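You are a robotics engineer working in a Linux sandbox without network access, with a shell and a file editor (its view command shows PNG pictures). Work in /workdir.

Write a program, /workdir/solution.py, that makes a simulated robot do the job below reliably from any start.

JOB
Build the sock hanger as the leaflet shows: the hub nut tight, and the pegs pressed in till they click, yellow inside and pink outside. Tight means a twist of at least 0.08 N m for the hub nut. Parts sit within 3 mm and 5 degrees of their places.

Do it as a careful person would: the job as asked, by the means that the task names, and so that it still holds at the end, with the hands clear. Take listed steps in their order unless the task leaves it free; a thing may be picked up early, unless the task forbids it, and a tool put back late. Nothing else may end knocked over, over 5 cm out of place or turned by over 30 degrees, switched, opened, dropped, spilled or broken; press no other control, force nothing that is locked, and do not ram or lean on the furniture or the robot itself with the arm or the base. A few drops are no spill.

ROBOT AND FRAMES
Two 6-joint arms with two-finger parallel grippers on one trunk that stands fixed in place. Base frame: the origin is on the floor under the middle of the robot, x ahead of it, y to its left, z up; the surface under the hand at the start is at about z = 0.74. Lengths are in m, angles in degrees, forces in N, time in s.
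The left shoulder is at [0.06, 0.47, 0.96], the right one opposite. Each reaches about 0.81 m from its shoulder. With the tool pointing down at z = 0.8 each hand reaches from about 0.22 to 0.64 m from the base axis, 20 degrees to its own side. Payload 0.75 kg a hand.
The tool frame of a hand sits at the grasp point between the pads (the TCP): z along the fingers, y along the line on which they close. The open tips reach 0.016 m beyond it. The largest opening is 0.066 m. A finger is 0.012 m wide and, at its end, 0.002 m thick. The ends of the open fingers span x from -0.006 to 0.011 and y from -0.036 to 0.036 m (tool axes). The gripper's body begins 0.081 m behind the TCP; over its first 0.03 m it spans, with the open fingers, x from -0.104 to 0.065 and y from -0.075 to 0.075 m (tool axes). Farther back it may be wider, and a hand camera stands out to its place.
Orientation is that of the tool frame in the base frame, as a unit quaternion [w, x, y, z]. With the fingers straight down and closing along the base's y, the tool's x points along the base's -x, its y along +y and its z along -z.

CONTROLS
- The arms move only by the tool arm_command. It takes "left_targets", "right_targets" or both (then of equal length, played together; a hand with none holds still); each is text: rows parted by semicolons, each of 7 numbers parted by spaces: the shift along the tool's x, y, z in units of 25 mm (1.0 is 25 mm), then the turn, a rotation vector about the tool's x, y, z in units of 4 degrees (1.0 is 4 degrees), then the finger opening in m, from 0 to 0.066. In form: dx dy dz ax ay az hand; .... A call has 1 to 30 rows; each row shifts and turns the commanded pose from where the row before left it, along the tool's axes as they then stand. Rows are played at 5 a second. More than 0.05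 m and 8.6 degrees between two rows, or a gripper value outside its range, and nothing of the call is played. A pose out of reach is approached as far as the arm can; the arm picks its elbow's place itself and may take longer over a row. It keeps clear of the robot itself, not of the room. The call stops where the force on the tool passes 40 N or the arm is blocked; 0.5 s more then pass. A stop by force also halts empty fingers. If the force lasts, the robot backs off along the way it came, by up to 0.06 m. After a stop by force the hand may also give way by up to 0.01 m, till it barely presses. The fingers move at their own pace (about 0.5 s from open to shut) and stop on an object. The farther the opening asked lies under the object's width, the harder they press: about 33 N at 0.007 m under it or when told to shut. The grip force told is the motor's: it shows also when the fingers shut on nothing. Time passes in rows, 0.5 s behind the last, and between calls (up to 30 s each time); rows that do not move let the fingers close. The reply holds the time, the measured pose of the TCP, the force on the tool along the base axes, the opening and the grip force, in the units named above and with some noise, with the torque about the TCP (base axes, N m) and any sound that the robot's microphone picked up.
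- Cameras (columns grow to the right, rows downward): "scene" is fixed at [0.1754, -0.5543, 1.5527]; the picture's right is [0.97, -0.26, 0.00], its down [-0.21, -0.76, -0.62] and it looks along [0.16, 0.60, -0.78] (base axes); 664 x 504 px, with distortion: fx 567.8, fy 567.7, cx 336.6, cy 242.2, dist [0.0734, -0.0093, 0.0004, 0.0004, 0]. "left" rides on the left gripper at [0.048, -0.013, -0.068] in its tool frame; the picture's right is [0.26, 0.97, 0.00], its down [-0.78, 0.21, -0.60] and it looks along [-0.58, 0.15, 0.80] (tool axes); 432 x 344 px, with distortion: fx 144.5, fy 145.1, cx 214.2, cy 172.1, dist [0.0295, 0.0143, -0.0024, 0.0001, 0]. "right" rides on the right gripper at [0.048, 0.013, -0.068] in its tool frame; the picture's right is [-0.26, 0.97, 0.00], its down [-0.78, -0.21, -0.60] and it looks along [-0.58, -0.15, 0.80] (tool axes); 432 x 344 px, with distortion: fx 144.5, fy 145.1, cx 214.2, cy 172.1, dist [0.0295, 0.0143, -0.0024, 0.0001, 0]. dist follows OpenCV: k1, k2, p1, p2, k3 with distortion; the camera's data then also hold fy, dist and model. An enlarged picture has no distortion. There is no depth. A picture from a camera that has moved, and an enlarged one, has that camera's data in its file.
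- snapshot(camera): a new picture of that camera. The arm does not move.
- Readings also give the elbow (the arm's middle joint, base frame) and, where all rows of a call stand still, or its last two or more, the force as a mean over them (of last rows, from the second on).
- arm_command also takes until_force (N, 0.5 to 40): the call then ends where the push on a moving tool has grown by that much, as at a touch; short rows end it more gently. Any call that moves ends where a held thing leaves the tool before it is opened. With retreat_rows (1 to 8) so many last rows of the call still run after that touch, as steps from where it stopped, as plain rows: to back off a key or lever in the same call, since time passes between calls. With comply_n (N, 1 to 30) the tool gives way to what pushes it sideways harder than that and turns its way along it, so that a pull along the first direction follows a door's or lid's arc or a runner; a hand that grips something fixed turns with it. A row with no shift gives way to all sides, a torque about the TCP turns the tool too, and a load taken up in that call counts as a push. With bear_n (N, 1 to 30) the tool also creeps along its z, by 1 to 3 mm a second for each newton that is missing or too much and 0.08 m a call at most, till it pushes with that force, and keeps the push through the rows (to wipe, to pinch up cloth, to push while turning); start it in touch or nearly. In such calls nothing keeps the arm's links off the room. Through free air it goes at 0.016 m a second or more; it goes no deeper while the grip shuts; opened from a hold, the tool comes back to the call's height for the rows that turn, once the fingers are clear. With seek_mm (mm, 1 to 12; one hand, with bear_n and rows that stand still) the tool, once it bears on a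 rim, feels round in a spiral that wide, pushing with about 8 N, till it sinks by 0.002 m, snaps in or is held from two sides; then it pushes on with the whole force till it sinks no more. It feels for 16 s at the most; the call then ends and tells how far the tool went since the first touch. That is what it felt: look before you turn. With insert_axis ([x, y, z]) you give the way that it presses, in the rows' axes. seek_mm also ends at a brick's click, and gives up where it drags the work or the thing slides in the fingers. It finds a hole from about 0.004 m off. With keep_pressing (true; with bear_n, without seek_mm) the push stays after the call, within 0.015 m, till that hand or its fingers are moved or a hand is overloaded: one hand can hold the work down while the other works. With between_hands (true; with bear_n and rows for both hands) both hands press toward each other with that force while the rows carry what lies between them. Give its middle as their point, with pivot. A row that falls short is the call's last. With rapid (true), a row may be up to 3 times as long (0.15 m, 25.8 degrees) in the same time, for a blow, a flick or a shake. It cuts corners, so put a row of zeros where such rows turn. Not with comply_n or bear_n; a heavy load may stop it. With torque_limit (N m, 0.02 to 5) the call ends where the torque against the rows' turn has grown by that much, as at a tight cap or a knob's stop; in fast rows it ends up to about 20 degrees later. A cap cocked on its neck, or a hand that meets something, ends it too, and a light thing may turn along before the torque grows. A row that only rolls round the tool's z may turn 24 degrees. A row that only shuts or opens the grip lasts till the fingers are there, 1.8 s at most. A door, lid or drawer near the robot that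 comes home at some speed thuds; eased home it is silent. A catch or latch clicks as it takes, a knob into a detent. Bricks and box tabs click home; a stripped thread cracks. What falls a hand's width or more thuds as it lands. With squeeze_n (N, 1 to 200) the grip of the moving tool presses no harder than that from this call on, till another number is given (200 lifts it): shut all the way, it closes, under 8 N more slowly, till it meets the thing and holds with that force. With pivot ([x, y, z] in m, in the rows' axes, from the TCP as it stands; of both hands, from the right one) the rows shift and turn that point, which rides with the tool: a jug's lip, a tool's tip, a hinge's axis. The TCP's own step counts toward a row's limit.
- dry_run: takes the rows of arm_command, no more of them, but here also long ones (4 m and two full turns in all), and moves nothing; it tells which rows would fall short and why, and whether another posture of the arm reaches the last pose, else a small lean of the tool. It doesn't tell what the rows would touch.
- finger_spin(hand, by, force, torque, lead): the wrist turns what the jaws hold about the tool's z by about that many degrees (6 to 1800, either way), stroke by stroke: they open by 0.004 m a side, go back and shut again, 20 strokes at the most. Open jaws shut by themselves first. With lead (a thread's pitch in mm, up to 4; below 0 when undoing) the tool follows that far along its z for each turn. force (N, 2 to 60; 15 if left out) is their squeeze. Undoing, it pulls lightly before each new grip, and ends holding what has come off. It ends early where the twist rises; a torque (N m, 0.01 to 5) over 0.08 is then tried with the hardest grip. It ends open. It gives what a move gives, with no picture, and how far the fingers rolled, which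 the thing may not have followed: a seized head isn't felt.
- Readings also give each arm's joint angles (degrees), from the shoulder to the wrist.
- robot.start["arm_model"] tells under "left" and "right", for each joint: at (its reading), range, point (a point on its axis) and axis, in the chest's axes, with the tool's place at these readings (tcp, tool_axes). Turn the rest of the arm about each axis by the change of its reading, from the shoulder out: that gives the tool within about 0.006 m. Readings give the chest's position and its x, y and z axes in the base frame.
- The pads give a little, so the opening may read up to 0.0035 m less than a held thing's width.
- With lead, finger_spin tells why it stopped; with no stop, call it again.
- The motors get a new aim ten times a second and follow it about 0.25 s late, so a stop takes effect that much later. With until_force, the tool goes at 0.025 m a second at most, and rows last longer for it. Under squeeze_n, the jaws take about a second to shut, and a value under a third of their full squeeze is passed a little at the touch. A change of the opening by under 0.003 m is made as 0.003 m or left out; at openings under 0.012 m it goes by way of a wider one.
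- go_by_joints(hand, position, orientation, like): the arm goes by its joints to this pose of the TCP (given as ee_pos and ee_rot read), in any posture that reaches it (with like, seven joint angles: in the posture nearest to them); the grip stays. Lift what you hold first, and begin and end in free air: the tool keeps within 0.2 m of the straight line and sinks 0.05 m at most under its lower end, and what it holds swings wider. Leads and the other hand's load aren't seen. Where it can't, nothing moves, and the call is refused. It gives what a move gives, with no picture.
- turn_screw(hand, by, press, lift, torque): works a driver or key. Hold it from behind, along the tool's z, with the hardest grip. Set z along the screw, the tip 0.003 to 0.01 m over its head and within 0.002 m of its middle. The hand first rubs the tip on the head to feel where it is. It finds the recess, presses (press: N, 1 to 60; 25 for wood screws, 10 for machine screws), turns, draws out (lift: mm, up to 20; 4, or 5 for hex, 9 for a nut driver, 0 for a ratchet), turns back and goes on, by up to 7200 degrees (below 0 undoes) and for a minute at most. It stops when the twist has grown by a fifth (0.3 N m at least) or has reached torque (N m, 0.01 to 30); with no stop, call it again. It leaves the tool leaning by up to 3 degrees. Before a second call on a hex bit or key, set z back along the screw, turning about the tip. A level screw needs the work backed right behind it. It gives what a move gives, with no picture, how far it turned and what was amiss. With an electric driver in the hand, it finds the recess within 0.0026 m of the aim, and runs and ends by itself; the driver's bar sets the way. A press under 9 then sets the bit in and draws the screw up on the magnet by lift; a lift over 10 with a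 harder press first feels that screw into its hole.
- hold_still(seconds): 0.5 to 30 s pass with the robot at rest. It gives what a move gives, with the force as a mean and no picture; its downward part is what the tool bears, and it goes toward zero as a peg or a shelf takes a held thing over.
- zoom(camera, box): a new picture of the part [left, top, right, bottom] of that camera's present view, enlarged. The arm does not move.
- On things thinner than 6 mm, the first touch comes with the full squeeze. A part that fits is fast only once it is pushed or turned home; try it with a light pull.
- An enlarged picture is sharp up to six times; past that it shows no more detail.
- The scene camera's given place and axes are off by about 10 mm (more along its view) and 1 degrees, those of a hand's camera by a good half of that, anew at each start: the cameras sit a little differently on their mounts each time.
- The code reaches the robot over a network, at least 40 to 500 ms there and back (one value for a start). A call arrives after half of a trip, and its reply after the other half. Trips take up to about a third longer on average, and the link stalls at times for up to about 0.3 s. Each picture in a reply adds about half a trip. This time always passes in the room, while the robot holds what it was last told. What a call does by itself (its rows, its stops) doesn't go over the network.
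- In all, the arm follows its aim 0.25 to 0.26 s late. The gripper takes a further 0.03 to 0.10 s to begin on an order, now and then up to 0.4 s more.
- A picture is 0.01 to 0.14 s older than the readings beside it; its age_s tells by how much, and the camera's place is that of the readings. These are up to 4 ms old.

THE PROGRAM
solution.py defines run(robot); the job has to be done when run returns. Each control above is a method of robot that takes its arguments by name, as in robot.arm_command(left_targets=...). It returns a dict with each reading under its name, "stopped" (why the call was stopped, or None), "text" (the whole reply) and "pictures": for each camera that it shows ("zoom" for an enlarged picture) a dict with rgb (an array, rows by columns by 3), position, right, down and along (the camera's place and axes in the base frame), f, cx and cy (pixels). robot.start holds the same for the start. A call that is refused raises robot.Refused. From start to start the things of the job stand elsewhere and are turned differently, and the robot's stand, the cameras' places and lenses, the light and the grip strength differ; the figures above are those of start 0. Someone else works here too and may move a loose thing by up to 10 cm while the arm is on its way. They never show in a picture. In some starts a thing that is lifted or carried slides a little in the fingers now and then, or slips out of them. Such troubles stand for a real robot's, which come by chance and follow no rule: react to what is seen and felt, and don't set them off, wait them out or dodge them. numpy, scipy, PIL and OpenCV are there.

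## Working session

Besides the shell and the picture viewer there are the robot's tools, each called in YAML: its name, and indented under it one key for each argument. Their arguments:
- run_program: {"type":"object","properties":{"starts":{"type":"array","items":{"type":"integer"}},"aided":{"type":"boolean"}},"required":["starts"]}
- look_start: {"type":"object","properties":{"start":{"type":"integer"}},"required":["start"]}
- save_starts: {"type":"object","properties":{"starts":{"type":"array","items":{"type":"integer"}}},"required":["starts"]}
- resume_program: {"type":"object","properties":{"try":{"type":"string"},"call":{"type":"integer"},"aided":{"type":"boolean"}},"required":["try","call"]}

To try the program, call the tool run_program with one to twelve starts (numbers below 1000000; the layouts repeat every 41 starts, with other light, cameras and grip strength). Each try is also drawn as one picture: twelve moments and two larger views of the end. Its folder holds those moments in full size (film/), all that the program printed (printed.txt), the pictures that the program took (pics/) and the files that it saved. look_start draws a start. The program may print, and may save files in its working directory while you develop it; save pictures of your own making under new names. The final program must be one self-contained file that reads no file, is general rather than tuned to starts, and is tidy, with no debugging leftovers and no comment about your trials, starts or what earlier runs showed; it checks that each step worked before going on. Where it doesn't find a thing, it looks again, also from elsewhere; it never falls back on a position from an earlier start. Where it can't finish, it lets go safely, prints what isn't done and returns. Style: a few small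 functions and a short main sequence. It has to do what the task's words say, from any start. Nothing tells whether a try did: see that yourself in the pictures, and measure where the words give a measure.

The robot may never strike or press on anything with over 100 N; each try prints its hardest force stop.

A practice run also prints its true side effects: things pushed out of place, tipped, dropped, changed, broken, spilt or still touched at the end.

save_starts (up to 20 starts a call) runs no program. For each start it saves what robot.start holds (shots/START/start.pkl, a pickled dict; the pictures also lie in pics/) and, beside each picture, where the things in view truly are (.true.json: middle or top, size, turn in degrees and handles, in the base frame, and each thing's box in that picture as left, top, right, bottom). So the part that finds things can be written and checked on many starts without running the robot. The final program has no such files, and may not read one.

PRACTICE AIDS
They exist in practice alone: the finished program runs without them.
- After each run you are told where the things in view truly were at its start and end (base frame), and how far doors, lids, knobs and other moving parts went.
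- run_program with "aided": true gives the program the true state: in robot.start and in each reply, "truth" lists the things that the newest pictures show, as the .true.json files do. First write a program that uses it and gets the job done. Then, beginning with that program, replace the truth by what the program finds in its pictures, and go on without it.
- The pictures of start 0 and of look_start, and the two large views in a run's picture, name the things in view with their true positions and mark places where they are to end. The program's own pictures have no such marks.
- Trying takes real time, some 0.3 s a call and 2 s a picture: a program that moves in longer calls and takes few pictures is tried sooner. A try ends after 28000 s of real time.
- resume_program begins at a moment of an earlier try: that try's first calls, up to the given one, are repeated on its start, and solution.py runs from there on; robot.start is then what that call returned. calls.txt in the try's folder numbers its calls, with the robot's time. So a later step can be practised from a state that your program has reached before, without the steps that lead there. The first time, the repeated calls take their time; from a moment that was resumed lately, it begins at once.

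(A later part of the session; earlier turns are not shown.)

View /workdir/dev/a.png

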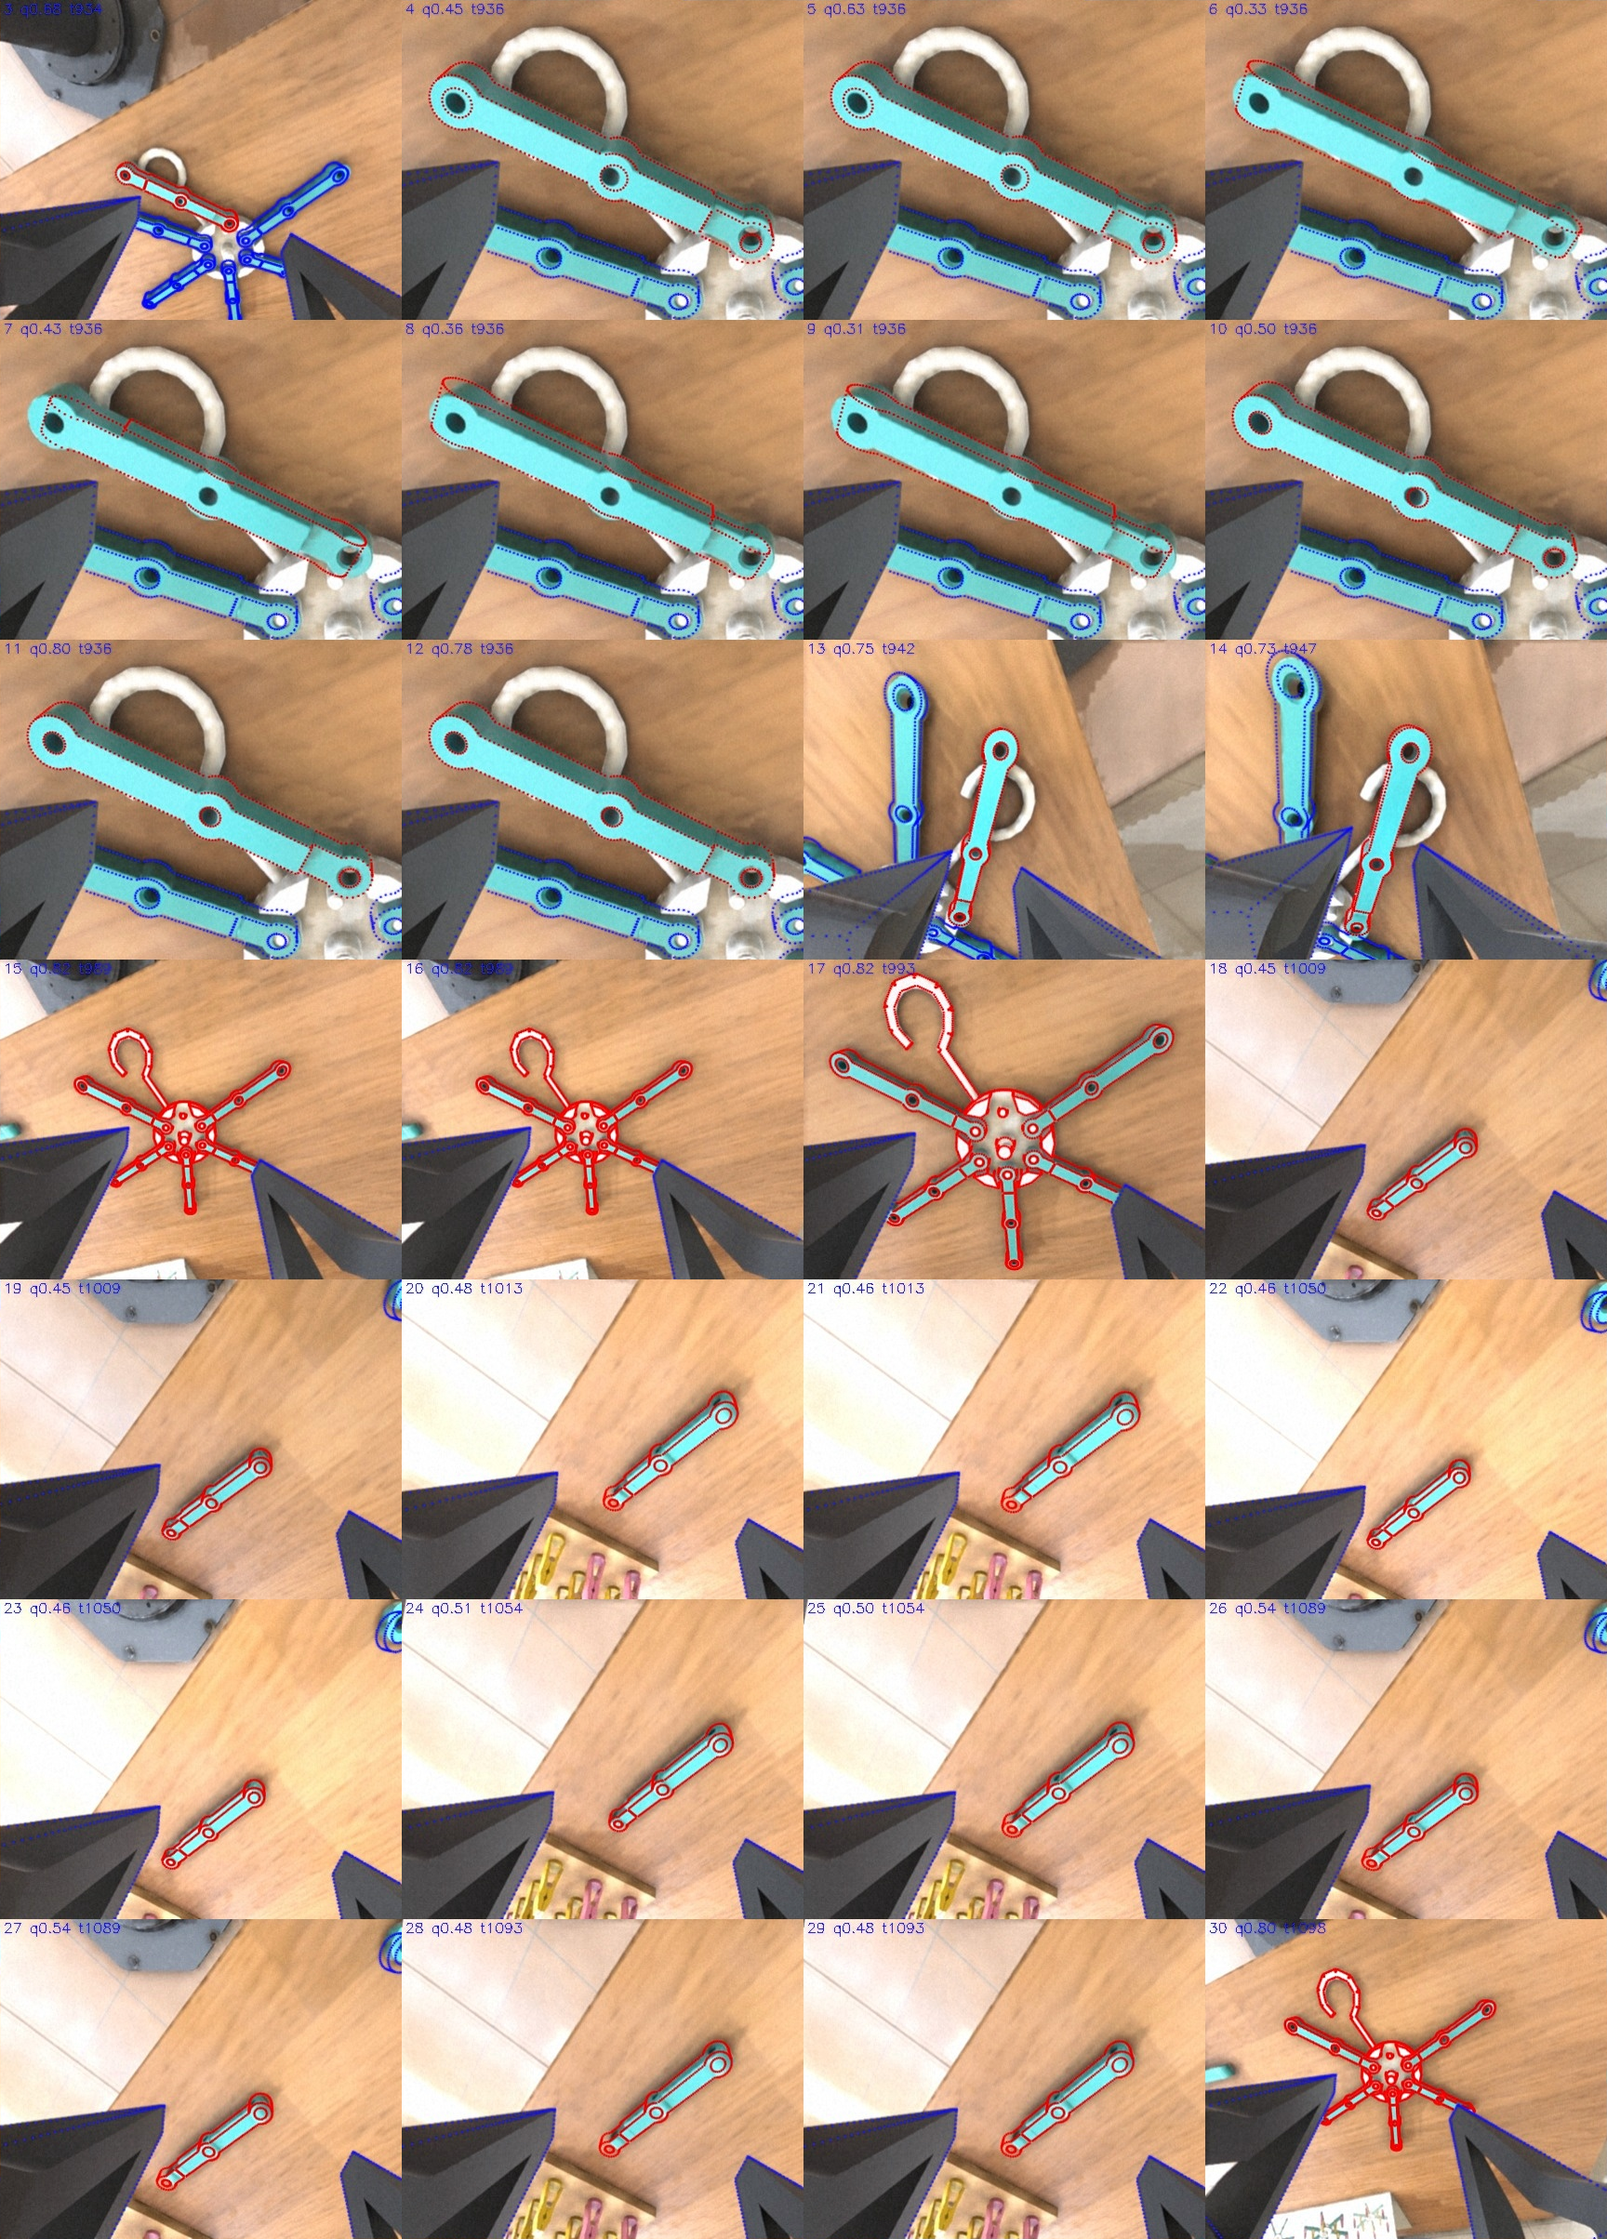

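```bash
cd /workdir; ls; wc -l src/*.py; cat build.sh; cat src/a_geometry.py src/b_vision.py
```

```text
build.sh
dev
pics
runs
shots
solution.py
src
start0
  195 src/a_geometry.py
  170 src/b_vision.py
  236 src/c_hand.py
  222 src/d_things.py
  180 src/e_table.py
  204 src/f_handling.py
  372 src/g_job.py
   71 src/z_debug.py
 1650 total
#!/bin/sh
# usage: build.sh [experiment]   (no argument: the final program)
if [ -z "$1" ]; then cat src/[a-y]_*.py > solution.py; else cat src/[a-y]_*.py $1 src/z_debug.py > solution.py; fi
"""Builds the sock hanger: arms on the hub's pins, the nut on top, then the yellow and the pink pegs.

Lengths are in mm and angles in degrees; a pose is a 4x4 matrix. Parts are found by fitting their
edges in the hand cameras' pictures, and a held part is steered by what one picture shows of it
and of its seat.
"""
import itertools
from collections import namedtuple

import cv2
import numpy as np
from numpy.linalg import inv, norm
from scipy.ndimage import binary_fill_holes, gaussian_filter1d
from scipy.spatial import ConvexHull, cKDTree
from scipy.spatial.transform import Rotation


class Trouble(Exception):
    """A step did not work out."""


# ---------------------------------------------------------------- poses

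def rot(vector):
    return cv2.Rodrigues(np.radians(np.array(vector, float)))[0]


def pose(x=0., y=0., z=0., yaw=0., lean=(0, 0, 0)):
    T = np.eye(4)
    T[:3, :3] = rot(lean) @ rot([0, 0, yaw])
    T[:3, 3] = x, y, z
    return T


def frame(R, position):
    T = pose(*position)
    T[:3, :3] = Rotation.from_matrix(R).as_matrix()
    return T


def carried(T, points):
    return np.asarray(points) @ T[:3, :3].T + T[:3, 3]


def six(T):
    """Shift and rotation vector of a pose."""
    return np.r_[T[:3, 3], np.degrees(Rotation.from_matrix(T[:3, :3]).as_rotvec())]


def wrap(angle, span=360):
    return (angle + span / 2) % span - span / 2


def heading(v):
    return np.degrees(np.arctan2(v[1], v[0]))


def lean_of(T):
    axis = np.cross([0, 0, 1], T[:3, 2])
    return axis / max(norm(axis), 1e-9) * np.degrees(np.arctan2(norm(axis), T[2, 2]))


def yaw_of(T):
    return heading(rot(-lean_of(T)) @ T[:3, 0])


def level(T):
    return pose(*T[:3, 3], yaw_of(T))


def raised(T, height):
    return pose(z=height) @ T


def gap_to(points, others):
    """The distance on the table from each point to the nearest of the others."""
    return cKDTree(np.vstack([others, [9e3] * 3])[:, :2]).query(points[..., :2])[0]


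# ---------------------------------------------------------------- shapes

def ring(radius, z, x=0., y=0., n=24):
    a = np.arange(n) * 2 * np.pi / n
    return np.c_[x + radius * np.cos(a), y + radius * np.sin(a), np.full(n, z)]


def cylinder(radius, z0, z1, x=0., n=24):
    return np.vstack([ring(radius, z0, x, n=n), ring(radius, z1, x, n=n)])


def prism(corners, z0, z1):
    return np.array([(x, y, z) for x, y in corners for z in (z0, z1)], float)


def box(x0, x1, half, z0, z1):
    return prism([(x0, half), (x0, -half), (x1, half), (x1, -half)], z0, z1)


def rod(a, b, radius, z):
    section = ring(radius, 0, n=12)[:, [2, 0, 1]] @ rot([0, 0, heading(np.subtract(b, a))]).T
    return np.vstack([section + (*a, z), section + (*b, z)])


class Shape:
    """Convex solids and flat loops of one colour, with points spaced along their edges."""

    def __init__(self, colour, solids, loops=()):
        self.colour, self.solids = colour, [np.array(s, float) for s in solids]
        self.corners = np.vstack(self.solids)
        self.middle = (self.corners.min(0) + self.corners.max(0)) / 2
        self.radius = norm(self.corners - self.middle, axis=1).max()
        self.planes, lines, up = [], [], np.array([0, 0, 1.])
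        for k, solid in enumerate(self.solids):
            hull = ConvexHull(solid)
            self.planes.append(np.unique(hull.equations.round(5), axis=0))
            for i, (corners, neighbours) in enumerate(zip(hull.simplices, hull.neighbors)):
                for j, other in enumerate(neighbours):
                    n1, n2 = hull.equations[i, :3], hull.equations[other, :3]
                    if other > i and n1 @ n2 < .9999:
                        lines.append((*solid[np.delete(corners, j)], n1, n2, k))
        lines += [(a, b, up, up, -1) for loop in loops for a, b in zip(loop, np.roll(loop, 1, 0))]
        rows = []
        for a, b, n1, n2, k in lines:
            n = max(1, round(norm(b - a) / 1.5))
            rows += [[*(a + t * (b - a)), *(b - a) / norm(b - a), *n1, *n2, k] for t in (np.arange(n) + .5) / n]
        rows = np.array(rows)
        for k, planes in enumerate(self.planes):
            inside = (rows[:, :3] @ planes[:, :3].T + planes[:, 3]).max(1) < .05
            rows = rows[~inside | (rows[:, 12] == k) | (rows[:, 12] < 0)]
        self.points, self.tangents, self.n1, self.n2 = np.split(rows[:, :12], 4, 1)
        self.crease = ((self.n1 * self.n2).sum(1) < .8) | (rows[:, 12] < 0)

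    def hides(self, points, eye, margin):
        rays, hidden = eye - points, np.zeros(len(points), bool)
        near = norm(np.cross(rays, self.middle - points), axis=1) < (self.radius + 1) * norm(rays, axis=1)
        for planes in self.planes if near.any() else ():
            rate = rays[near] @ planes[:, :3].T
            t = (margin - points[near] @ planes[:, :3].T - planes[:, 3]) / np.where(abs(rate) < 1e-9, 1e-9, rate)
            hidden[near] |= np.where(rate < 0, t, 0).max(1).clip(0) < np.where(rate >= 0, t, 1).min(1).clip(None, 1)
        return hidden

    def visible(self, T, others):
        """The edge points that a camera sees; all poses are in the camera's frame."""
        eye = inv(T)[:3, 3]
        front1, front2 = (((eye - self.points) * n).sum(1) > 0 for n in (self.n1, self.n2))
        seen = np.flatnonzero((self.crease & (front1 | front2)) | (front1 != front2))
        seen = seen[~self.hides(self.points[seen], eye, -.15)]
        for shape, place in others:
            seen = seen[~shape.hides(carried(inv(place) @ T, self.points[seen]), inv(place)[:3, 3], .7)]
        return seen


def finger(y, heights):
    """Points of a finger with its pad at y, in the hand frame: origin between the tips, z toward the wrist, x toward the camera."""
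    return np.array([(x, y + np.copysign(out * z, y), z) for z in heights for x, out in (
        (5.1 + .275 * z, .128), (5.1 + .192 * z, .433), (0, .433), (-5.1 - .345 * z, .09), (-5.1 - .345 * z, .433))])


def fingers(gap, length):
    return Shape('dark', [finger(side * abs(gap) / 2, (.01, length)) for side in (1., -1.)])


WEDGE = prism([(42.85, 0), (40.35, 12.65), (31.2, 3.25), (31.2, -3.25), (40.35, -12.65)], 3, 15.6)
HOOK = [(43, 0), (87, 0)] + [carried(pose(112, 0, 0, a), [22, 0, 0])[:2] for a in range(-150, 130, 38)]
SEATS = [pose(yaw=30 + 60 * k) @ pose(28) for k in range(6)]
HUB = Shape('white', [cylinder(43, 0, 3, n=48), cylinder(7.9, 3, 15.8), cylinder(5.9, 15.8, 29.3)]
            + [rod(a, b, 3.3, 3) for a, b in zip(HOOK, HOOK[1:])]
            + [carried(pose(yaw=60 * k), WEDGE) for k in range(6)]
            + [carried(seat, cylinder(3.5, 3, 13.9)) for seat in SEATS])
HOLES = {'yellow': pose(55, 0, 17.3), 'pink': pose(110, 0, 17.3)}
ARM = Shape('teal', [cylinder(8.4, 3.7, 15.5), cylinder(8.7, 0, 15.5, 55), cylinder(8.7, 0, 15.5, 110),
                     box(0, 19.5, 5.85, 3.7, 15.5), box(18.5, 110, 5.85, 0, 15.5)],
            [ring(3.8, 15.5), ring(4.7, 15.5, 55), ring(4.7, 15.5, 110), prism([(19, -5), (19, 5)], 15.5, 15.5)[::2]])
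ROLLS = {ARM: 0, **{Shape('teal', [carried(pose(z=z, lean=(roll, 0, 0)) @ pose(z=-7.75), solid) for solid in ARM.solids], loops): roll
                    for roll, z, loops in ((90, 8.7, ()), (-90, 8.7, ()),
                                           (180, 7.75, [ring(3.8, 11.8), ring(3.5, 15.5, 55), ring(3.5, 15.5, 110)]))}}
NUT = Shape('white', [cylinder(37.6, 1.4, 4, n=48)], [ring(6.15, 19), ring(14.4, 19)])
PEG_LEVELS = [box(-x, x, 6, z, z) for x, z in ((8.9, 4.8), (6.1, 32.5), (6.5, 48.5), (3.5, 62.4))]
PEGS = {colour: Shape(colour, [cylinder(9, 0, 4.8), np.vstack(PEG_LEVELS[:2]), np.vstack(PEG_LEVELS[1:])]) for colour in HOLES}
SLOTS = [pose(x, y) for x in (-50, 0, 50) for y in (-69, -23, 23, 69)]
BOARD_TOP, NUT_HOME = 17.6, 15.6
PLATE = Shape('wood', [box(-72, 72, 91, 0, BOARD_TOP)], [ring(3.5, BOARD_TOP, *slot[:2, 3]) for slot in SLOTS])


class Part:
    """A shape placed in a model or on a parent part. give weighs how firmly its six freedoms are tied to its home."""

    def __init__(self, shape, home=np.eye(4), give=None, parent=None):
        self.shape, self.home, self.give, self.parent = shape, home, give, parent
        self.place, self.match, self.fast = home, 0., False

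    def in_model(self):
        return self.parent.place @ self.place if self.parent else self.place


# ---------------------------------------------------------------- pictures

TINTS = 'teal', 'yellow', 'pink'


def read(image, at):
    at = at.clip(-9, 9999).astype(np.float32)
    return cv2.remap(image.astype(np.float32, copy=False), at[..., 0], at[..., 1], cv2.INTER_LINEAR, borderMode=cv2.BORDER_REPLICATE)


class Picture:
    """A picture without distortion, with its colours sorted against that of the wooden table."""

    def __init__(self, data, eye, wood):
        self.eye, self.f, self.centre = eye, data['f'], np.array([data['cx'], data['cy']])
        self.image = cv2.GaussianBlur(data['rgb'].astype(np.float32), (0, 0), .7)
        self.size = np.array(self.image.shape[1::-1])
        log = np.log(cv2.GaussianBlur(self.image, (0, 0), .8) + 8)
        a, b, bright = log[..., 1] - log[..., 0], log[..., 2] - log[..., 1], self.image.max(2)
        if wood is None:
            brown = (a > -.55) & (a < -.17) & (b > -.55) & (b < -.17) & (bright > 70)
            wood = (np.median(a[brown]), np.median(b[brown])) if brown.mean() > .02 else (-.3, -.36)
        self.wood, a, b = wood, a - wood[0], b - wood[1]
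        teal = a > .47
        dark = (bright < 100) & ~teal & (a + b > .2) & (a > .05)
        pink, yellow = (b - a > .3) & (a < .08), (b < -.25) & ~teal
        self.masks = dict(teal=teal, dark=dark, white=(a + b > .3) & (a > .12) & ~teal & ~dark,
                          pink=pink, yellow=yellow, peg=pink | yellow)
        self.tints = cv2.GaussianBlur(np.dstack([self.masks[colour] for colour in TINTS]).astype(np.float32), (0, 0), .8)

    def pixels(self, points):
        return self.centre + self.f * points[..., :2] / np.maximum(points[..., 2:], 1)

    def sample(self, image, points, outside=0.):
        """The image's values where these points of the base frame appear."""
        at = self.pixels(carried(inv(self.eye), points)).clip(-9, 9999).astype(np.float32)
        return cv2.remap(image.astype(np.float32), at[..., 0], at[..., 1], cv2.INTER_LINEAR, borderValue=outside)

    def outline(self, placed, shrink=1):
        out = np.zeros(self.size[::-1] // shrink, np.uint8)
        for shape, T in placed:
            for solid in shape.solids:
                corners = ((self.pixels(carried(T, solid)) + .5) / shrink - .5).clip(-2000, 2000)
                cv2.fillConvexPoly(out, cv2.convexHull((corners * 8).astype(np.int32)), 1, shift=3)
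        return out

    def share(self, colour, shape, T):
        """How much of the outline of a shape that is placed in the base frame has this colour."""
        body = self.outline([(shape, inv(self.eye) @ T)]) > 0
        return self.masks[colour][body].sum() / (body.sum() + 1)

    def normals(self, points, tangents):
        at = self.pixels(points)
        along = self.pixels(points + .1 * tangents) - at
        return at, along[:, ::-1] * (-1, 1) / (norm(along, axis=1)[:, None] + 1e-12)

    def rims(self, placed, seen):
        """For each model point on the rim of a coloured patch: its colour's number, signed by the side it lies on."""
        out = []
        bodies = [self.outline([(shape, T) for shape, T in placed if shape.colour == colour]) for colour in TINTS]
        for (shape, T), i in zip(placed, seen):
            out.append(np.zeros(len(i), int))
            if shape.colour in TINTS and len(i):
                k = TINTS.index(shape.colour)
                at, normal = self.normals(carried(T, shape.points[i]), shape.tangents[i] @ T[:3, :3].T)
                sides = read(bodies[k], at[:, None] + normal[:, None] * [[-2], [2]])
                out[-1] = (k + 1) * (sides[:, 0] - sides[:, 1]).round().astype(int)
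        return out

    def edges(self, points, tangents, rims, reach):
        """For each model point: its normal in the picture, the nearest edge along that, and the edge's weight."""
        at, normal = self.normals(points, tangents)
        steps = np.arange(-reach - 2, reach + 2.1, .5)
        grid = at[:, None] + steps[:, None] * normal[:, None]
        profile = sum(read(self.image, grid + side * normal[:, None, ::-1] * (1, -1)) for side in (-1, 0, 1)) / 3
        slope, steps = norm(profile[:, 2:] - profile[:, :-2], axis=2), steps[2:-2]
        before, peak, after = slope[:, :-2], slope[:, 1:-1], slope[:, 2:]
        score = ((peak > before) & (peak >= after) & (peak > 4)) * np.sqrt(peak.clip(0, 60)) * np.exp(-.75 * (steps / reach) ** 2)
        tint = read(self.tints, grid)[np.arange(len(at)), :, abs(rims) - 1] * np.sign(rims)[:, None]
        score *= 1 + 4 * (tint[:, :-4] - tint[:, 4:]).clip(0)
        best = np.arange(len(at)), score.argmax(1)
        before, peak, after, found = before[best], peak[best], after[best], score[best] > 0
        offset = steps[best[1]] + .25 * (before - after) / np.minimum(before - 2 * peak + after, -1e-6)
        return normal, (at * normal).sum(1) + np.where(found, offset, 0), found * peak.clip(0, 30) / 30 * np.where(rims, 2, 1)

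    def shows(self, points):
        at = self.pixels(points)
        return (at > 2).all(1) & (at < self.size - 3).all(1) & (points[:, 2] > 10)


def search(picture, parts, guesses, reach, blockers, shrink=3):
    """Slides the model's outline over the patches of its colours. Returns the poses, the best first."""
    parts = [part for part in parts if part.shape is not PLATE]
    colours = {'peg' if part.shape.colour in PEGS else part.shape.colour for part in parts}
    field = np.any([picture.masks[colour] for colour in colours], 0) * 2. - 1
    if 'dark' not in colours:
        field[picture.masks['dark'] | (picture.outline(blockers) > 0)] = 0
    w, h = picture.size // shrink
    field = cv2.resize(field[:h * shrink, :w * shrink].astype(np.float32), (int(w), int(h)), interpolation=cv2.INTER_AREA)
    centre, found = np.mean([carried(part.in_model(), part.shape.middle) for part in parts], 0), []
    for T in guesses:
        T, scale = T.copy(), picture.f / max(carried(T, centre)[2], 20) / shrink
        for span in (int(reach * scale) + 1, max(2, int(reach * scale / 3))):
            body = picture.outline([(part.shape, T @ part.in_model()) for part in parts], shrink).astype(np.float32)
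            template = body - 2 * cv2.GaussianBlur(body, (0, 0), 3 * scale) * (1 - body)
            _, score, _, (u, v) = cv2.minMaxLoc(cv2.matchTemplate(np.pad(field, span), template, cv2.TM_CCORR))
            middle = carried(T, centre)
            ray = middle / middle[2] + np.array([u - span, v - span, 0]) * shrink / picture.f
            T[:3, 3] += ray * (middle @ T[:3, 2]) / (ray @ T[:3, 2]) - middle
        found.append((score / (norm(template) + 1), T))
    return [T for _, T in sorted(found, key=lambda entry: -entry[0])]


def track(picture, parts, T, blockers, give, rest, enough):
    """Fits the model's edges to the picture's. Returns its pose, the share of edges that match, and the parts' places."""
    def in_model():
        return [place if k < 0 else places[k] @ place for k, place in zip(parents, places)]

    places, parents = [part.place for part in parts], np.array([parts.index(part.parent) if part.parent else -1 for part in parts])
    ties = np.concatenate([np.zeros(6) + give] + [part.give or [1e6] * 6 for part in parts])
    for turn, reach in enumerate((14, 10, 8, 6, 5, 3, 2, 2)):
        placed = [(part.shape, T @ P) for part, P in zip(parts, in_model())]
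        if turn % 2 == 0:
            seen = [shape.visible(P, placed[:k] + placed[k + 1:] + blockers) for k, (shape, P) in enumerate(placed)]
            seen = [i[picture.shows(carried(P, shape.points[i]))] for i, (shape, P) in zip(seen, placed)]
            rims = np.concatenate(picture.rims(placed, seen))
        owner = np.repeat(np.arange(len(parts)), [len(i) for i in seen])
        if len(owner) < 20:
            return T, 0., places, [0.] * len(parts)
        own = [part.shape.points[i] for part, i in zip(parts, seen)]
        normal, target, strength = picture.edges(
            np.vstack([carried(P, points) for (_, P), points in zip(placed, own)]),
            np.vstack([shape.tangents[i] @ P[:3, :3].T for (shape, P), i in zip(placed, seen)]), rims, reach)
        for step in range(4):
            model = np.vstack([carried(P, points) for P, points in zip(in_model(), own)])
            X = carried(T, model)
            error = target - (picture.pixels(X) * normal).sum(1)
            weight = strength / (1 + (4 * error / reach) ** 2) ** (2 if step else 1)
            pull = picture.f / X[:, 2:] * np.c_[normal, -(normal * X[:, :2]).sum(1) / X[:, 2]] @ T[:3, :3]
            J = np.zeros((len(X), len(ties)))
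            J[:, :6] = np.c_[pull, np.radians(np.cross(model, pull))]
            strain = [six(inv(T) @ rest)] + [np.zeros(6)] * len(parts)
            for k, (part, P) in enumerate(zip(parts, in_model())):
                if part.give:
                    rides = (owner == k) | (parents[owner] == k)
                    local = pull[rides] @ P[:3, :3]
                    J[rides, 6 * k + 6:6 * k + 12] = np.c_[local, np.radians(np.cross(carried(inv(P), model[rides]), local))]
                    strain[k + 1] = six(inv(places[k]) @ part.home)
            damping = np.tile([1, 1, 1, .3, .3, .3], len(parts) + 1) * reach / 2
            change = np.linalg.solve(J.T @ (J * weight[:, None]) + np.diag(ties + damping),
                                     J.T @ (weight * error) + ties * np.concatenate(strain))
            T, *places = [P @ pose(*d[:3], lean=d[3:]) for P, d in zip([T] + places, change.reshape(-1, 6))]
    good = (abs(error) < 1) & (strength > 0)
    return T, good.sum() / max(enough, len(good)), places, [good[owner == k].mean() if len(i) > 30 else np.nan for k, i in enumerate(seen)]


def fit(picture, parts, guesses, blockers=(), reach=0, give=0, rest=None, enough=0):
    """The model's pose in the base frame and how well it matches; loose parts get their new places."""
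    view = inv(picture.eye)
    blockers, starts = [(shape, view @ T) for shape, T in blockers], [view @ T for T in guesses]
    if reach:
        scaled = [frame(T[:3, :3], T[:3, 3] * scale) for T in starts for scale in (.92, 1, 1.08)]
        starts = starts[:1] + search(picture, parts, scaled, reach, blockers)[:3 if len(guesses) == 1 else 5]
    fits = [track(picture, parts, T, blockers, give, T if rest is None else view @ rest, enough) for T in starts]
    T, match, places, matches = max(fits, key=lambda result: result[1])
    for part, place, part.match in zip(parts, places, matches):
        part.place = place
    return picture.eye @ T, match
```

```bash
cd /workdir; cat src/c_hand.py
```

```text
# ---------------------------------------------------------------- hands

ON_AXIS = pose(3.6)
TIP = ON_AXIS @ pose(z=16, lean=(180, 0, 0))
BODY = np.array([(x, y, 97) for x in np.linspace(-104, 65, 5) for y in np.linspace(-75, 75, 5)] + [(48, 0, 72)])
TABLE, STAND, LEAFLET_SLOPE = 740., 245., .35
LINK, STIFFNESS = 302, 200e3


class Hand:
    """One arm. Its poses are those of the hand frame, corrected for the tilt that its readings miss."""
    reply = None

    def __init__(self, robot, side):
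        self.robot, self.side, self.sign = robot, side, 1 if side == 'left' else -1
        self.shoulder = np.array([60., 470 * self.sign, 960])
        self.gap, self.tilt, self.wood = 66, np.eye(3), None
        self.held, self.origin, self.span, self.clicked = None, None, 0, False
        self.leaflet = cKDTree([(9e3, 0)])
        data = robot.start['pictures'][side]
        self.f, self.centre = data['f'], np.array([data['cx'], data['cy']])
        self.size = np.array(data['rgb'].shape[1::-1])
        Hand.reply = robot.start
        self.camera = inv(self.at()) @ frame(np.c_[data['right'], data['down'], data['along']],
                                             1000 * np.array(data['position']))

    def call(self, name, **arguments):
        try:
            reply = getattr(self.robot, name)(**arguments)
        except self.robot.Refused as refusal:
            raise Trouble(f'the robot refused a call ({refusal})')
        self.clicked |= 'snap' in reply['text']
        return reply

    def read(self, name):
        return np.array(Hand.reply[f'{self.side}_{name}'])

    def width(self):
        return 1000 * float(self.read('finger_gap'))

    def load(self):
        return self.read('contact_force')[2]

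    def bearing(self, T):
        return heading(T[:3, 3] - self.shoulder)

    def distance(self, points):
        return norm(np.asarray(points)[..., :2] - self.shoulder[:2], axis=-1)

    def toil(self, points, spread=0):
        """How hard it is to work straight down within this distance of these places."""
        return (abs(self.distance(points) - 420) + spread - 125).clip(0) + (STAND + spread - points[..., 0]).clip(0)

    def roll(self, T):
        return wrap(yaw_of(T) - self.bearing(T) - 180)

    def skew(self, T):
        Z = rot([0, 0, self.bearing(T)])
        return Z @ self.tilt @ Z.T

    def at(self):
        T = frame(Rotation.from_quat(np.roll(self.read('ee_rot'), -1)).as_matrix(), 1000 * self.read('ee_pos'))
        return frame(self.skew(T) @ T[:3, :3], T[:3, 3]) @ TIP

    def as_read(self, T):
        tool = T @ inv(TIP)
        tool[:3, :3] = self.skew(tool).T @ tool[:3, :3]
        return tool

    def straighten(self, T):
        """Learns the hand's tilt from a thing that lies flat on the table, and returns that thing's pose anew."""
        before = self.at()
        Z = rot([0, 0, self.bearing(before)])
        self.tilt = Z.T @ rot(-lean_of(T)) @ Z @ self.tilt
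        return level(self.at() @ inv(before) @ T)

    def wrist(self, T):
        return carried(self.as_read(T), [0, 0, -200]) - self.shoulder

    def stretch(self, T):
        """How far the arm has to reach out for this pose; it ends at 606 and gets unsteady before that."""
        x, y, z = self.wrist(T)
        return max(norm([x, y, z]), LINK + norm([np.hypot(x, y) - LINK, min(z - 47, 0)]))

    def leaned(self, T, lean):
        """The pose with its wrist tipped toward the shoulder or, for a negative lean, away from the robot's stand."""
        return frame(rot(rot([0, 0, self.bearing(T) * (lean > 0)]) @ [0, -lean, 0]) @ T[:3, :3], T[:3, 3])

    def viewpoint(self, T, distance):
        """A pose that has this place in view. The hand leans to keep the arm bent, and to look past the robot's stand."""
        far, near = np.clip((self.distance(T[:3, 3]) - 530) / 7, 0, 45), np.clip((330 - T[0, 3]) / 4, 0, 30)
        return self.leaned(pose(*T[:2, 3], TABLE, self.bearing(T)), far - near) @ pose(-60, 0, distance + 1.3 * far, 180)

    def strained(self, force, T=None):
        """The pose to ask for so that the soft joints press straight down by this much more."""
        T = self.at() if T is None else T
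        half = self.wrist(T) / 2
        up = np.cross(np.cross(half, [0, 0, 1]), half)
        elbow = self.shoulder + half + up / norm(up) * np.sqrt(max(0, LINK ** 2 - half @ half))
        for joint in (elbow, self.shoulder):
            bend = np.degrees(np.cross(T[:3, 3] - joint, [0, 0, -force]) / STIFFNESS)
            T = pose(*joint, lean=bend) @ pose(*-joint) @ T
        return T

    def rows(self, goals, step, swing=8):
        """Steps in the tool's own axes that lead through the goals; the wrist rolls the way that avoids its stop."""
        poses = [self.at()]
        for goal in goals:
            start = poses[-1]
            turn = np.clip(self.roll(goal), -172, 172) + self.bearing(goal) - self.roll(start) - self.bearing(start)
            tip = lean_of(goal) - lean_of(start)
            n = int(np.ceil(max(1, norm((goal - start)[:3, 3]) / step, (abs(turn) + norm(tip)) / swing)))
            poses += [pose(*(start + t * (goal - start))[:3, 3], yaw_of(start) + t * turn, lean_of(start) + t * tip)
                      for t in np.arange(1, n + 1) / n]
        tools = [self.as_read(T) for T in poses]
        return [six(inv(a) @ b) for a, b in zip(tools, tools[1:])]

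    def targets(self, rows, gap):
        return {f'{self.side}_targets': ';'.join(
            ' '.join(f'{v:.4f}' for v in (*row[:3] / 25, *row[3:] / 4, gap / 1000)) for row in rows)}

    def can_reach(self, T, gap):
        return 'every row is in reach' in self.call('dry_run', **self.targets(self.rows([T], 999, 90), gap))['text']

    def play(self, rows, **options):
        """False if the call was stopped."""
        for i in range(0, len(rows), 30):
            Hand.reply = self.call('arm_command', **self.targets(rows[i:i + 30], self.gap), **options)
            if Hand.reply['stopped']:
                return False
        return True

    def move(self, *goals, step=30):
        return self.play(self.rows(goals, step))

    def skirt(self, start, goal, radius):
        """The corners of the way between two poses: it is drawn back where a thing of this radius would brush the leaflet."""
        gaps = self.leaflet.query(np.linspace(start[:2, 3], goal[:2, 3], 30))[0]
        if gaps.min() + 5 > min(radius + 20, gaps[0], gaps[-1]):
            return [start, goal]
        return [start] + [pose(min(0, self.leaflet.mins[0] - radius - 20 - T[0, 3])) @ T for T in (start, goal)] + [goal]

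    def travel(self, goal, clear=125):
        """Goes to the goal over the tops of the things on the table."""
        for _ in range(3):
            ends = [self.at(), goal]
            over = [raised(T, max(0, TABLE + clear - T[2, 3])) for T in ends]
            over = [pose(*rot([0, 0, self.bearing(T)]) @ [min(0, 570 - self.stretch(T)), 0, 0]) @ T for T in over]
            over = self.skirt(*over, max(90, self.span * bool(self.held)))
            if self.move(*over * int(norm((ends[1] - ends[0])[:2, 3]) > 25), goal):
                return
        raise Trouble(f'the {self.side} arm is blocked')

    def land(self, goal, rise=16):
        """Comes down on the goal, always from the same side, so that the joints' friction acts alike each time."""
        aside = pose(*rot([0, 0, self.bearing(goal)]) @ [3, 7, rise + 2])
        self.move(aside @ goal, raised(goal, rise), goal, step=4)

    def press(self, force):
        """Presses down until a click is heard or the force is reached."""
        for _ in range(int(force / 2) + 2):
            if self.clicked or self.load() > force or not self.move(self.strained(min(3, 38 - self.load())), step=4):
                return

    def unload(self):
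        for _ in range(4):
            if self.load() > 3:
                self.move(self.strained(-.8 * self.load()), step=5)

    def lift(self, height):
        """Takes up the joints' friction first, so that the hand rises straight."""
        self.unload()
        start = self.at()
        for _ in range(5):
            if self.at()[2, 3] < start[2, 3] + .7:
                self.move(self.strained(-3), step=5)
        self.move(raised(start, min(height, 14)), step=4)
        if height > 14:
            self.move(raised(start, height), step=12)

    def grip(self, gap):
        self.gap = gap
        self.play([np.zeros(6)] * 2)

    def let_go(self, rise):
        self.unload()
        self.grip(min(66, self.width() + 18))
        self.held = None
        self.lift(rise)

    def look(self, points=None):
        """A picture enlarged to these points, or the whole view, taken once the hand is at rest."""
        for _ in range(8):
            before, Hand.reply = self.at(), self.call('hold_still', seconds=.5)
            if norm((self.at() - before)[:3, 3]) < 1.5:
                break
        corners = np.r_[0, 0, self.size]
        if points is not None:
            X = carried(inv(self.at() @ self.camera), points)
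            at = (self.centre + self.f * X[:, :2] / X[:, 2:].clip(10)).clip(0, self.size)
            half = self.size * np.clip((np.ptp(at, axis=0) / self.size).max(), .17, 1) / 2
            middle = ((at.min(0) + at.max(0)) / 2).clip(half, self.size - half)
            corners = np.r_[middle - half, middle + half]
        reply = self.call('zoom', camera=self.side, box=[int(round(v)) for v in corners])
        Hand.reply = {**Hand.reply, **reply}
        picture = Picture(reply['pictures']['zoom'], self.at() @ self.camera, self.wood)
        self.wood = picture.wood
        return picture

    def blockers(self):
        held = [(self.held.shape, self.at() @ self.held.place)] if self.held else []
        return [(fingers(self.width(), 70), self.at())] + held

    def find_fingers(self):
        """Measures where the camera really sits, from the outline of the fingers. False if they do not show."""
        self.grip(62)
        picture = self.look(carried(self.at(), box(-20, 20, 50, -10, 20)))
        picture.image = picture.image.max(2, keepdims=True).repeat(3, 2).clip(75, 135) * 2
        T, match = fit(picture, [Part(fingers(self.width(), 30))], [self.at()], reach=22, give=[0, 0, 0, 300, 300, 300])
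        found = match > .35 and norm((T - self.at())[:3, 3]) < 25
        if found:
            self.camera = inv(T) @ picture.eye
        return found

    def find_held(self, picture):
        """Measures how the held part sits between the fingers."""
        held, here = self.held, self.at()
        for reach in (0, 8):
            T, held.match = fit(picture, [Part(held.shape)], [here @ held.place], self.blockers()[:1], reach,
                                held.give, here @ held.home, 100)
            if held.match > .8:
                break
        if held.match > .45:
            held.place = inv(here) @ T
```

```bash
cd /workdir; cat src/d_things.py
```

```text
# ---------------------------------------------------------------- things

FLAT, FREE, NEARBY, GRIPPED = [0, 0, 0, 200, 200, 0], [0, 0, 0, 3, 3, 0], [0, 0, 8, 4, 4, 0], [0, 20, 0, 30, 1, 30]
ASLANT, SWINGS, SCREWED = [0, 0, 0, 2, 1, 0], [2e3] * 5 + [0], [2e3, 2e3, 0, 2e3, 2e3, 2e3]
STANDS, SNAPPED = [60, 60, 600, 60, 60, 2], [600, 600, 600, 60, 60, 2]
SPINE = np.array([(x, 0, 8) for x in range(0, 111, 10)])


def turns(step, span=360):
    return [pose(yaw=yaw) for yaw in range(0, span, step)]


class Thing:
    """A model that lies on the table, and where it was seen last."""
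    give, least, sure, enough = FLAT, .48, .6, 150

    def __init__(self, name, parts, colour=None, area=0, turns=()):
        self.name, self.parts, self.colour, self.area = name, parts, colour, area
        self.searches = [(35, turns), (110, turns)]
        self.pose, self.match, self.seen_by, self.beside = None, 0., None, []

    def where(self, part):
        return self.pose @ part.in_model()

    def upright(self, part):
        return self.pose @ level(part.in_model())

    def outline(self, margin=0, part=None):
        points = np.vstack([carried(self.where(p), p.shape.points[::2]) for p in ([part] if part else self.parts)])
        return np.vstack([points + shift for shift in ring(margin, 0, n=4)]) if margin else points

    def radius(self):
        return norm((self.outline() - self.pose[:3, 3])[:, :2], axis=1).max()

    def pegs(self, colours=tuple(PEGS)):
        return [part for part in self.parts if part.shape.colour in colours]

    def possible(self, picture, T):
        return abs(T[2, 3] - TABLE) < 40 and norm(lean_of(T)) < 16

    def settled(self, T):
        return level(T)

    def hinders(self, points):
        """Whether something that lies beside the thing is under these points."""
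        return False

    def refit(self, hand, picture, reach=0, moves=(pose(),), give=FLAT, least=0):
        """Moves the model to where the picture shows it. False if it does not show there."""
        guesses, places = [self.pose @ move for move in moves], [part.place for part in self.parts]
        T, self.match = fit(picture, self.parts, guesses, hand.blockers() + self.beside, reach, give, None, self.enough)
        if self.match < max(least, self.least) or not self.possible(picture, T):
            for part, place in zip(self.parts, places):
                part.place = place
            return False
        self.pose = hand.straighten(T) if give is FREE else self.settled(T)
        return True

    def focus(self, hand, picture, part, reach=0):
        """Refits to a close picture of this part."""
        return self.refit(hand, picture, reach)

    def search(self, hand):
        """Looks for the thing round its last place, then closely. False if it is not there."""
        picture = hand.look(self.outline(120))
        found = any(self.refit(hand, picture, reach, moves, self.give, self.sure) for reach, moves in self.searches)
        return found and self.confirm(hand, hand.look(self.outline(12)))

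    def confirm(self, hand, picture):
        return self.refit(hand, picture, give=self.give, least=self.sure - .05)


class Arm(Thing):
    """A loose arm. Its two ends look nearly alike, and once it has dropped it may lie on any side, or aslant."""
    least, sure, enough = .55, .5, 220

    def __init__(self, hanger):
        super().__init__('arm', [Part(ARM, pose(-55))], 'teal', 2300, turns(12, 180))
        self.beside, self.seated = [(ARM, hanger.where(arm)) for arm in hanger.arms], hanger.spokes()
        self.neighbours = np.zeros((0, 3))

    def possible(self, picture, T):
        apart = gap_to(carried(T @ pose(-55), SPINE), self.seated).mean() > 14
        return abs(T[2, 3] - TABLE) < 40 and norm(lean_of(T)) < 35 and apart

    def settled(self, T):
        return T if norm(lean_of(T)) > 4 else level(T)

    def hinders(self, points):
        return gap_to(points, carried(self.pose, self.neighbours)).min() < 7

    def confirm(self, hand, picture):
        def trial(shape, give):
            guesses = [level(self.pose) @ turn for turn in turns(180)]
            T, match = fit(picture, [Part(shape, part.home)], guesses, hand.blockers() + self.beside, 0, give, None, self.enough)
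            return match - .05 * (shape is not ARM) - .08 * (give is ASLANT), shape, T

        part = self.parts[0]
        _, part.shape, self.pose = max((trial(shape, give) for shape in ROLLS for give in (FLAT, ASLANT)), key=lambda t: t[0])
        found = self.refit(hand, picture, least=.6)
        own = cv2.dilate(picture.outline([(part.shape, inv(picture.eye) @ self.where(part))]), np.ones((9, 9)))
        around = np.array([[(x, y, 12) for x in range(-40, 41, 2)] for y in range(-30, 31, 2) if abs(y) > 11])
        self.neighbours = around[picture.sample(picture.masks['teal'] & (own == 0), carried(self.pose, around)) > .9]
        return found


class Nut(Thing):
    """The loose nut. It has few edges, so it also has to show as a white disc."""
    least, sure = .38, .45

    def __init__(self):
        super().__init__('nut', [Part(NUT)], 'white', 5000, turns(360))

    def possible(self, picture, T):
        inside, around = (picture.sample(picture.masks['white'], carried(T, ring(r, 4))[None]).mean() for r in (28, 48))
        return super().possible(picture, T) and inside - around > .4


class Hanger(Thing):
    """The hub with all that has been put on it."""
    give = FREE

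    def __init__(self):
        super().__init__('hub', [Part(HUB)], 'white', 7500, turns(12))

    @property
    def arms(self):
        return [part for part in self.parts if part.shape is ARM]

    @property
    def handle(self):
        """The part by which it is carried: the nut once that is on, else the hub."""
        return next((part for part in self.parts if part.shape is NUT), self.parts[0])

    def free_seats(self):
        return [seat for seat in SEATS if not any(arm.home is seat for arm in self.arms)]

    def free_arms(self, colour):
        return [arm for arm in self.arms if not any(peg.parent is arm for peg in self.pegs([colour]))]

    def swings(self):
        return np.array([yaw_of(inv(arm.home) @ arm.place) for arm in self.arms])

    def spokes(self):
        return np.reshape([carried(self.where(arm), SPINE) for arm in self.arms], (-1, 3))

    def refit(self, hand, picture, reach=0, moves=(pose(),), give=FLAT, least=0):
        before, places = self.pose, [part.place for part in self.parts]
        if len(moves) > 1:
            guesses = [before @ move for move in moves]
            self.pose, reach = level(fit(picture, self.parts, guesses, hand.blockers(), reach, FLAT, None, self.enough)[0]), 0
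            self.find_hook(picture)
            self.find_swings(picture, hand.blockers())
        if super().refit(hand, picture, reach, give=give, least=least):
            for arm, swing in zip(self.arms, self.swings()):
                arm.place = arm.home @ pose(yaw=np.clip(swing, -15, 15))
            return True
        self.pose = before
        for part, place in zip(self.parts, places):
            part.place = place
        return False

    def confirm(self, hand, picture):
        """A coloured part also counts as seen where its colour fills its outline."""
        found = super().confirm(hand, picture)
        for part in self.arms + self.pegs():
            part.match = np.maximum(part.match, picture.share(part.shape.colour, part.shape, self.where(part)))
        return found

    def focus(self, hand, picture, part, reach=0):
        """An arm that bears a peg is fitted on its own, as a close picture of its end shows little of the hub."""
        arm = part.parent or part
        pegs = [peg for peg in self.pegs() if peg.parent is arm]
        if not pegs:
            return self.refit(hand, picture, reach)
        end, stem = arm.place @ HOLES['pink'], Part(ARM, inv(HOLES['pink']))
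        branch = Thing('arm', [stem] + [Part(peg.shape, peg.home @ pose(yaw=yaw_of(peg.place)), SNAPPED, stem) for peg in pegs])
        branch.pose = self.pose @ end
        branch.beside = [(other.shape, self.where(other)) for other in self.parts if other not in [arm] + pegs]
        found = branch.refit(hand, picture, reach, give=NEARBY)
        self.pose, self.match = level(branch.pose @ inv(end)), branch.match
        return found

    def find_hook(self, picture):
        hook = np.array([(x, 0, 3) for x in range(50, 90, 5)] + [(x, y, 3) for x, y in HOOK[1:]])
        turned = np.array([carried(self.pose @ pose(yaw=yaw), hook) for yaw in range(360)])
        shares = gaussian_filter1d(picture.sample(picture.masks['white'], turned).mean(1), 1.5, mode='wrap')
        if shares.max() > .3:
            self.pose = self.pose @ pose(yaw=shares.argmax())

    def find_swings(self, picture, blockers):
        hidden = picture.outline([(shape, inv(picture.eye) @ T) for shape, T in blockers]) > 0
        coloured = np.where(hidden, .6, picture.masks['teal'] | picture.masks['peg'])
        strip = np.array([[(x, y, 15.5) for x in range(20, 116, 4)] for y in (-4, 0, 4)])
        for arm in self.arms:
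            places = [arm.place] + [arm.home @ pose(yaw=swing) for swing in range(-16, 17, 2)]
            shares = [picture.sample(coloured, carried(self.pose @ place, strip)).mean() for place in places]
            if max(shares) > max(shares[0] + .1, .65):
                arm.place = places[np.argmax(shares)]


class Board(Thing):
    """The board with the pegs that still stand in it."""
    give = FREE

    def __init__(self):
        pegs = [Part(peg, raised(slot, BOARD_TOP), STANDS) for slot, peg in zip(SLOTS, itertools.cycle(PEGS.values()))]
        super().__init__('peg board', [Part(PLATE)] + pegs, 'peg', 1e5, turns(10))
        self.searches.insert(0, (25, turns(360)))

    def confirm(self, hand, picture):
        """Makes sure that the model is no row of slots off, and tells the pegs' colours: the pinkest ones are pink."""
        def pinkness(peg):
            return picture.share('pink', peg.shape, self.where(peg)) - picture.share('yellow', peg.shape, self.where(peg))

        rows = [pose(x, y) for x in (0, -50, 50) for y in (0, -46, 46)]
        if not self.refit(hand, picture, 0, rows, FREE, self.sure):
            return False
        yellow = len(self.pegs(['yellow']))
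        for rank, peg in enumerate(sorted(self.pegs(), key=pinkness)):
            peg.shape = PEGS['yellow' if rank < yellow else 'pink']
        return True
```

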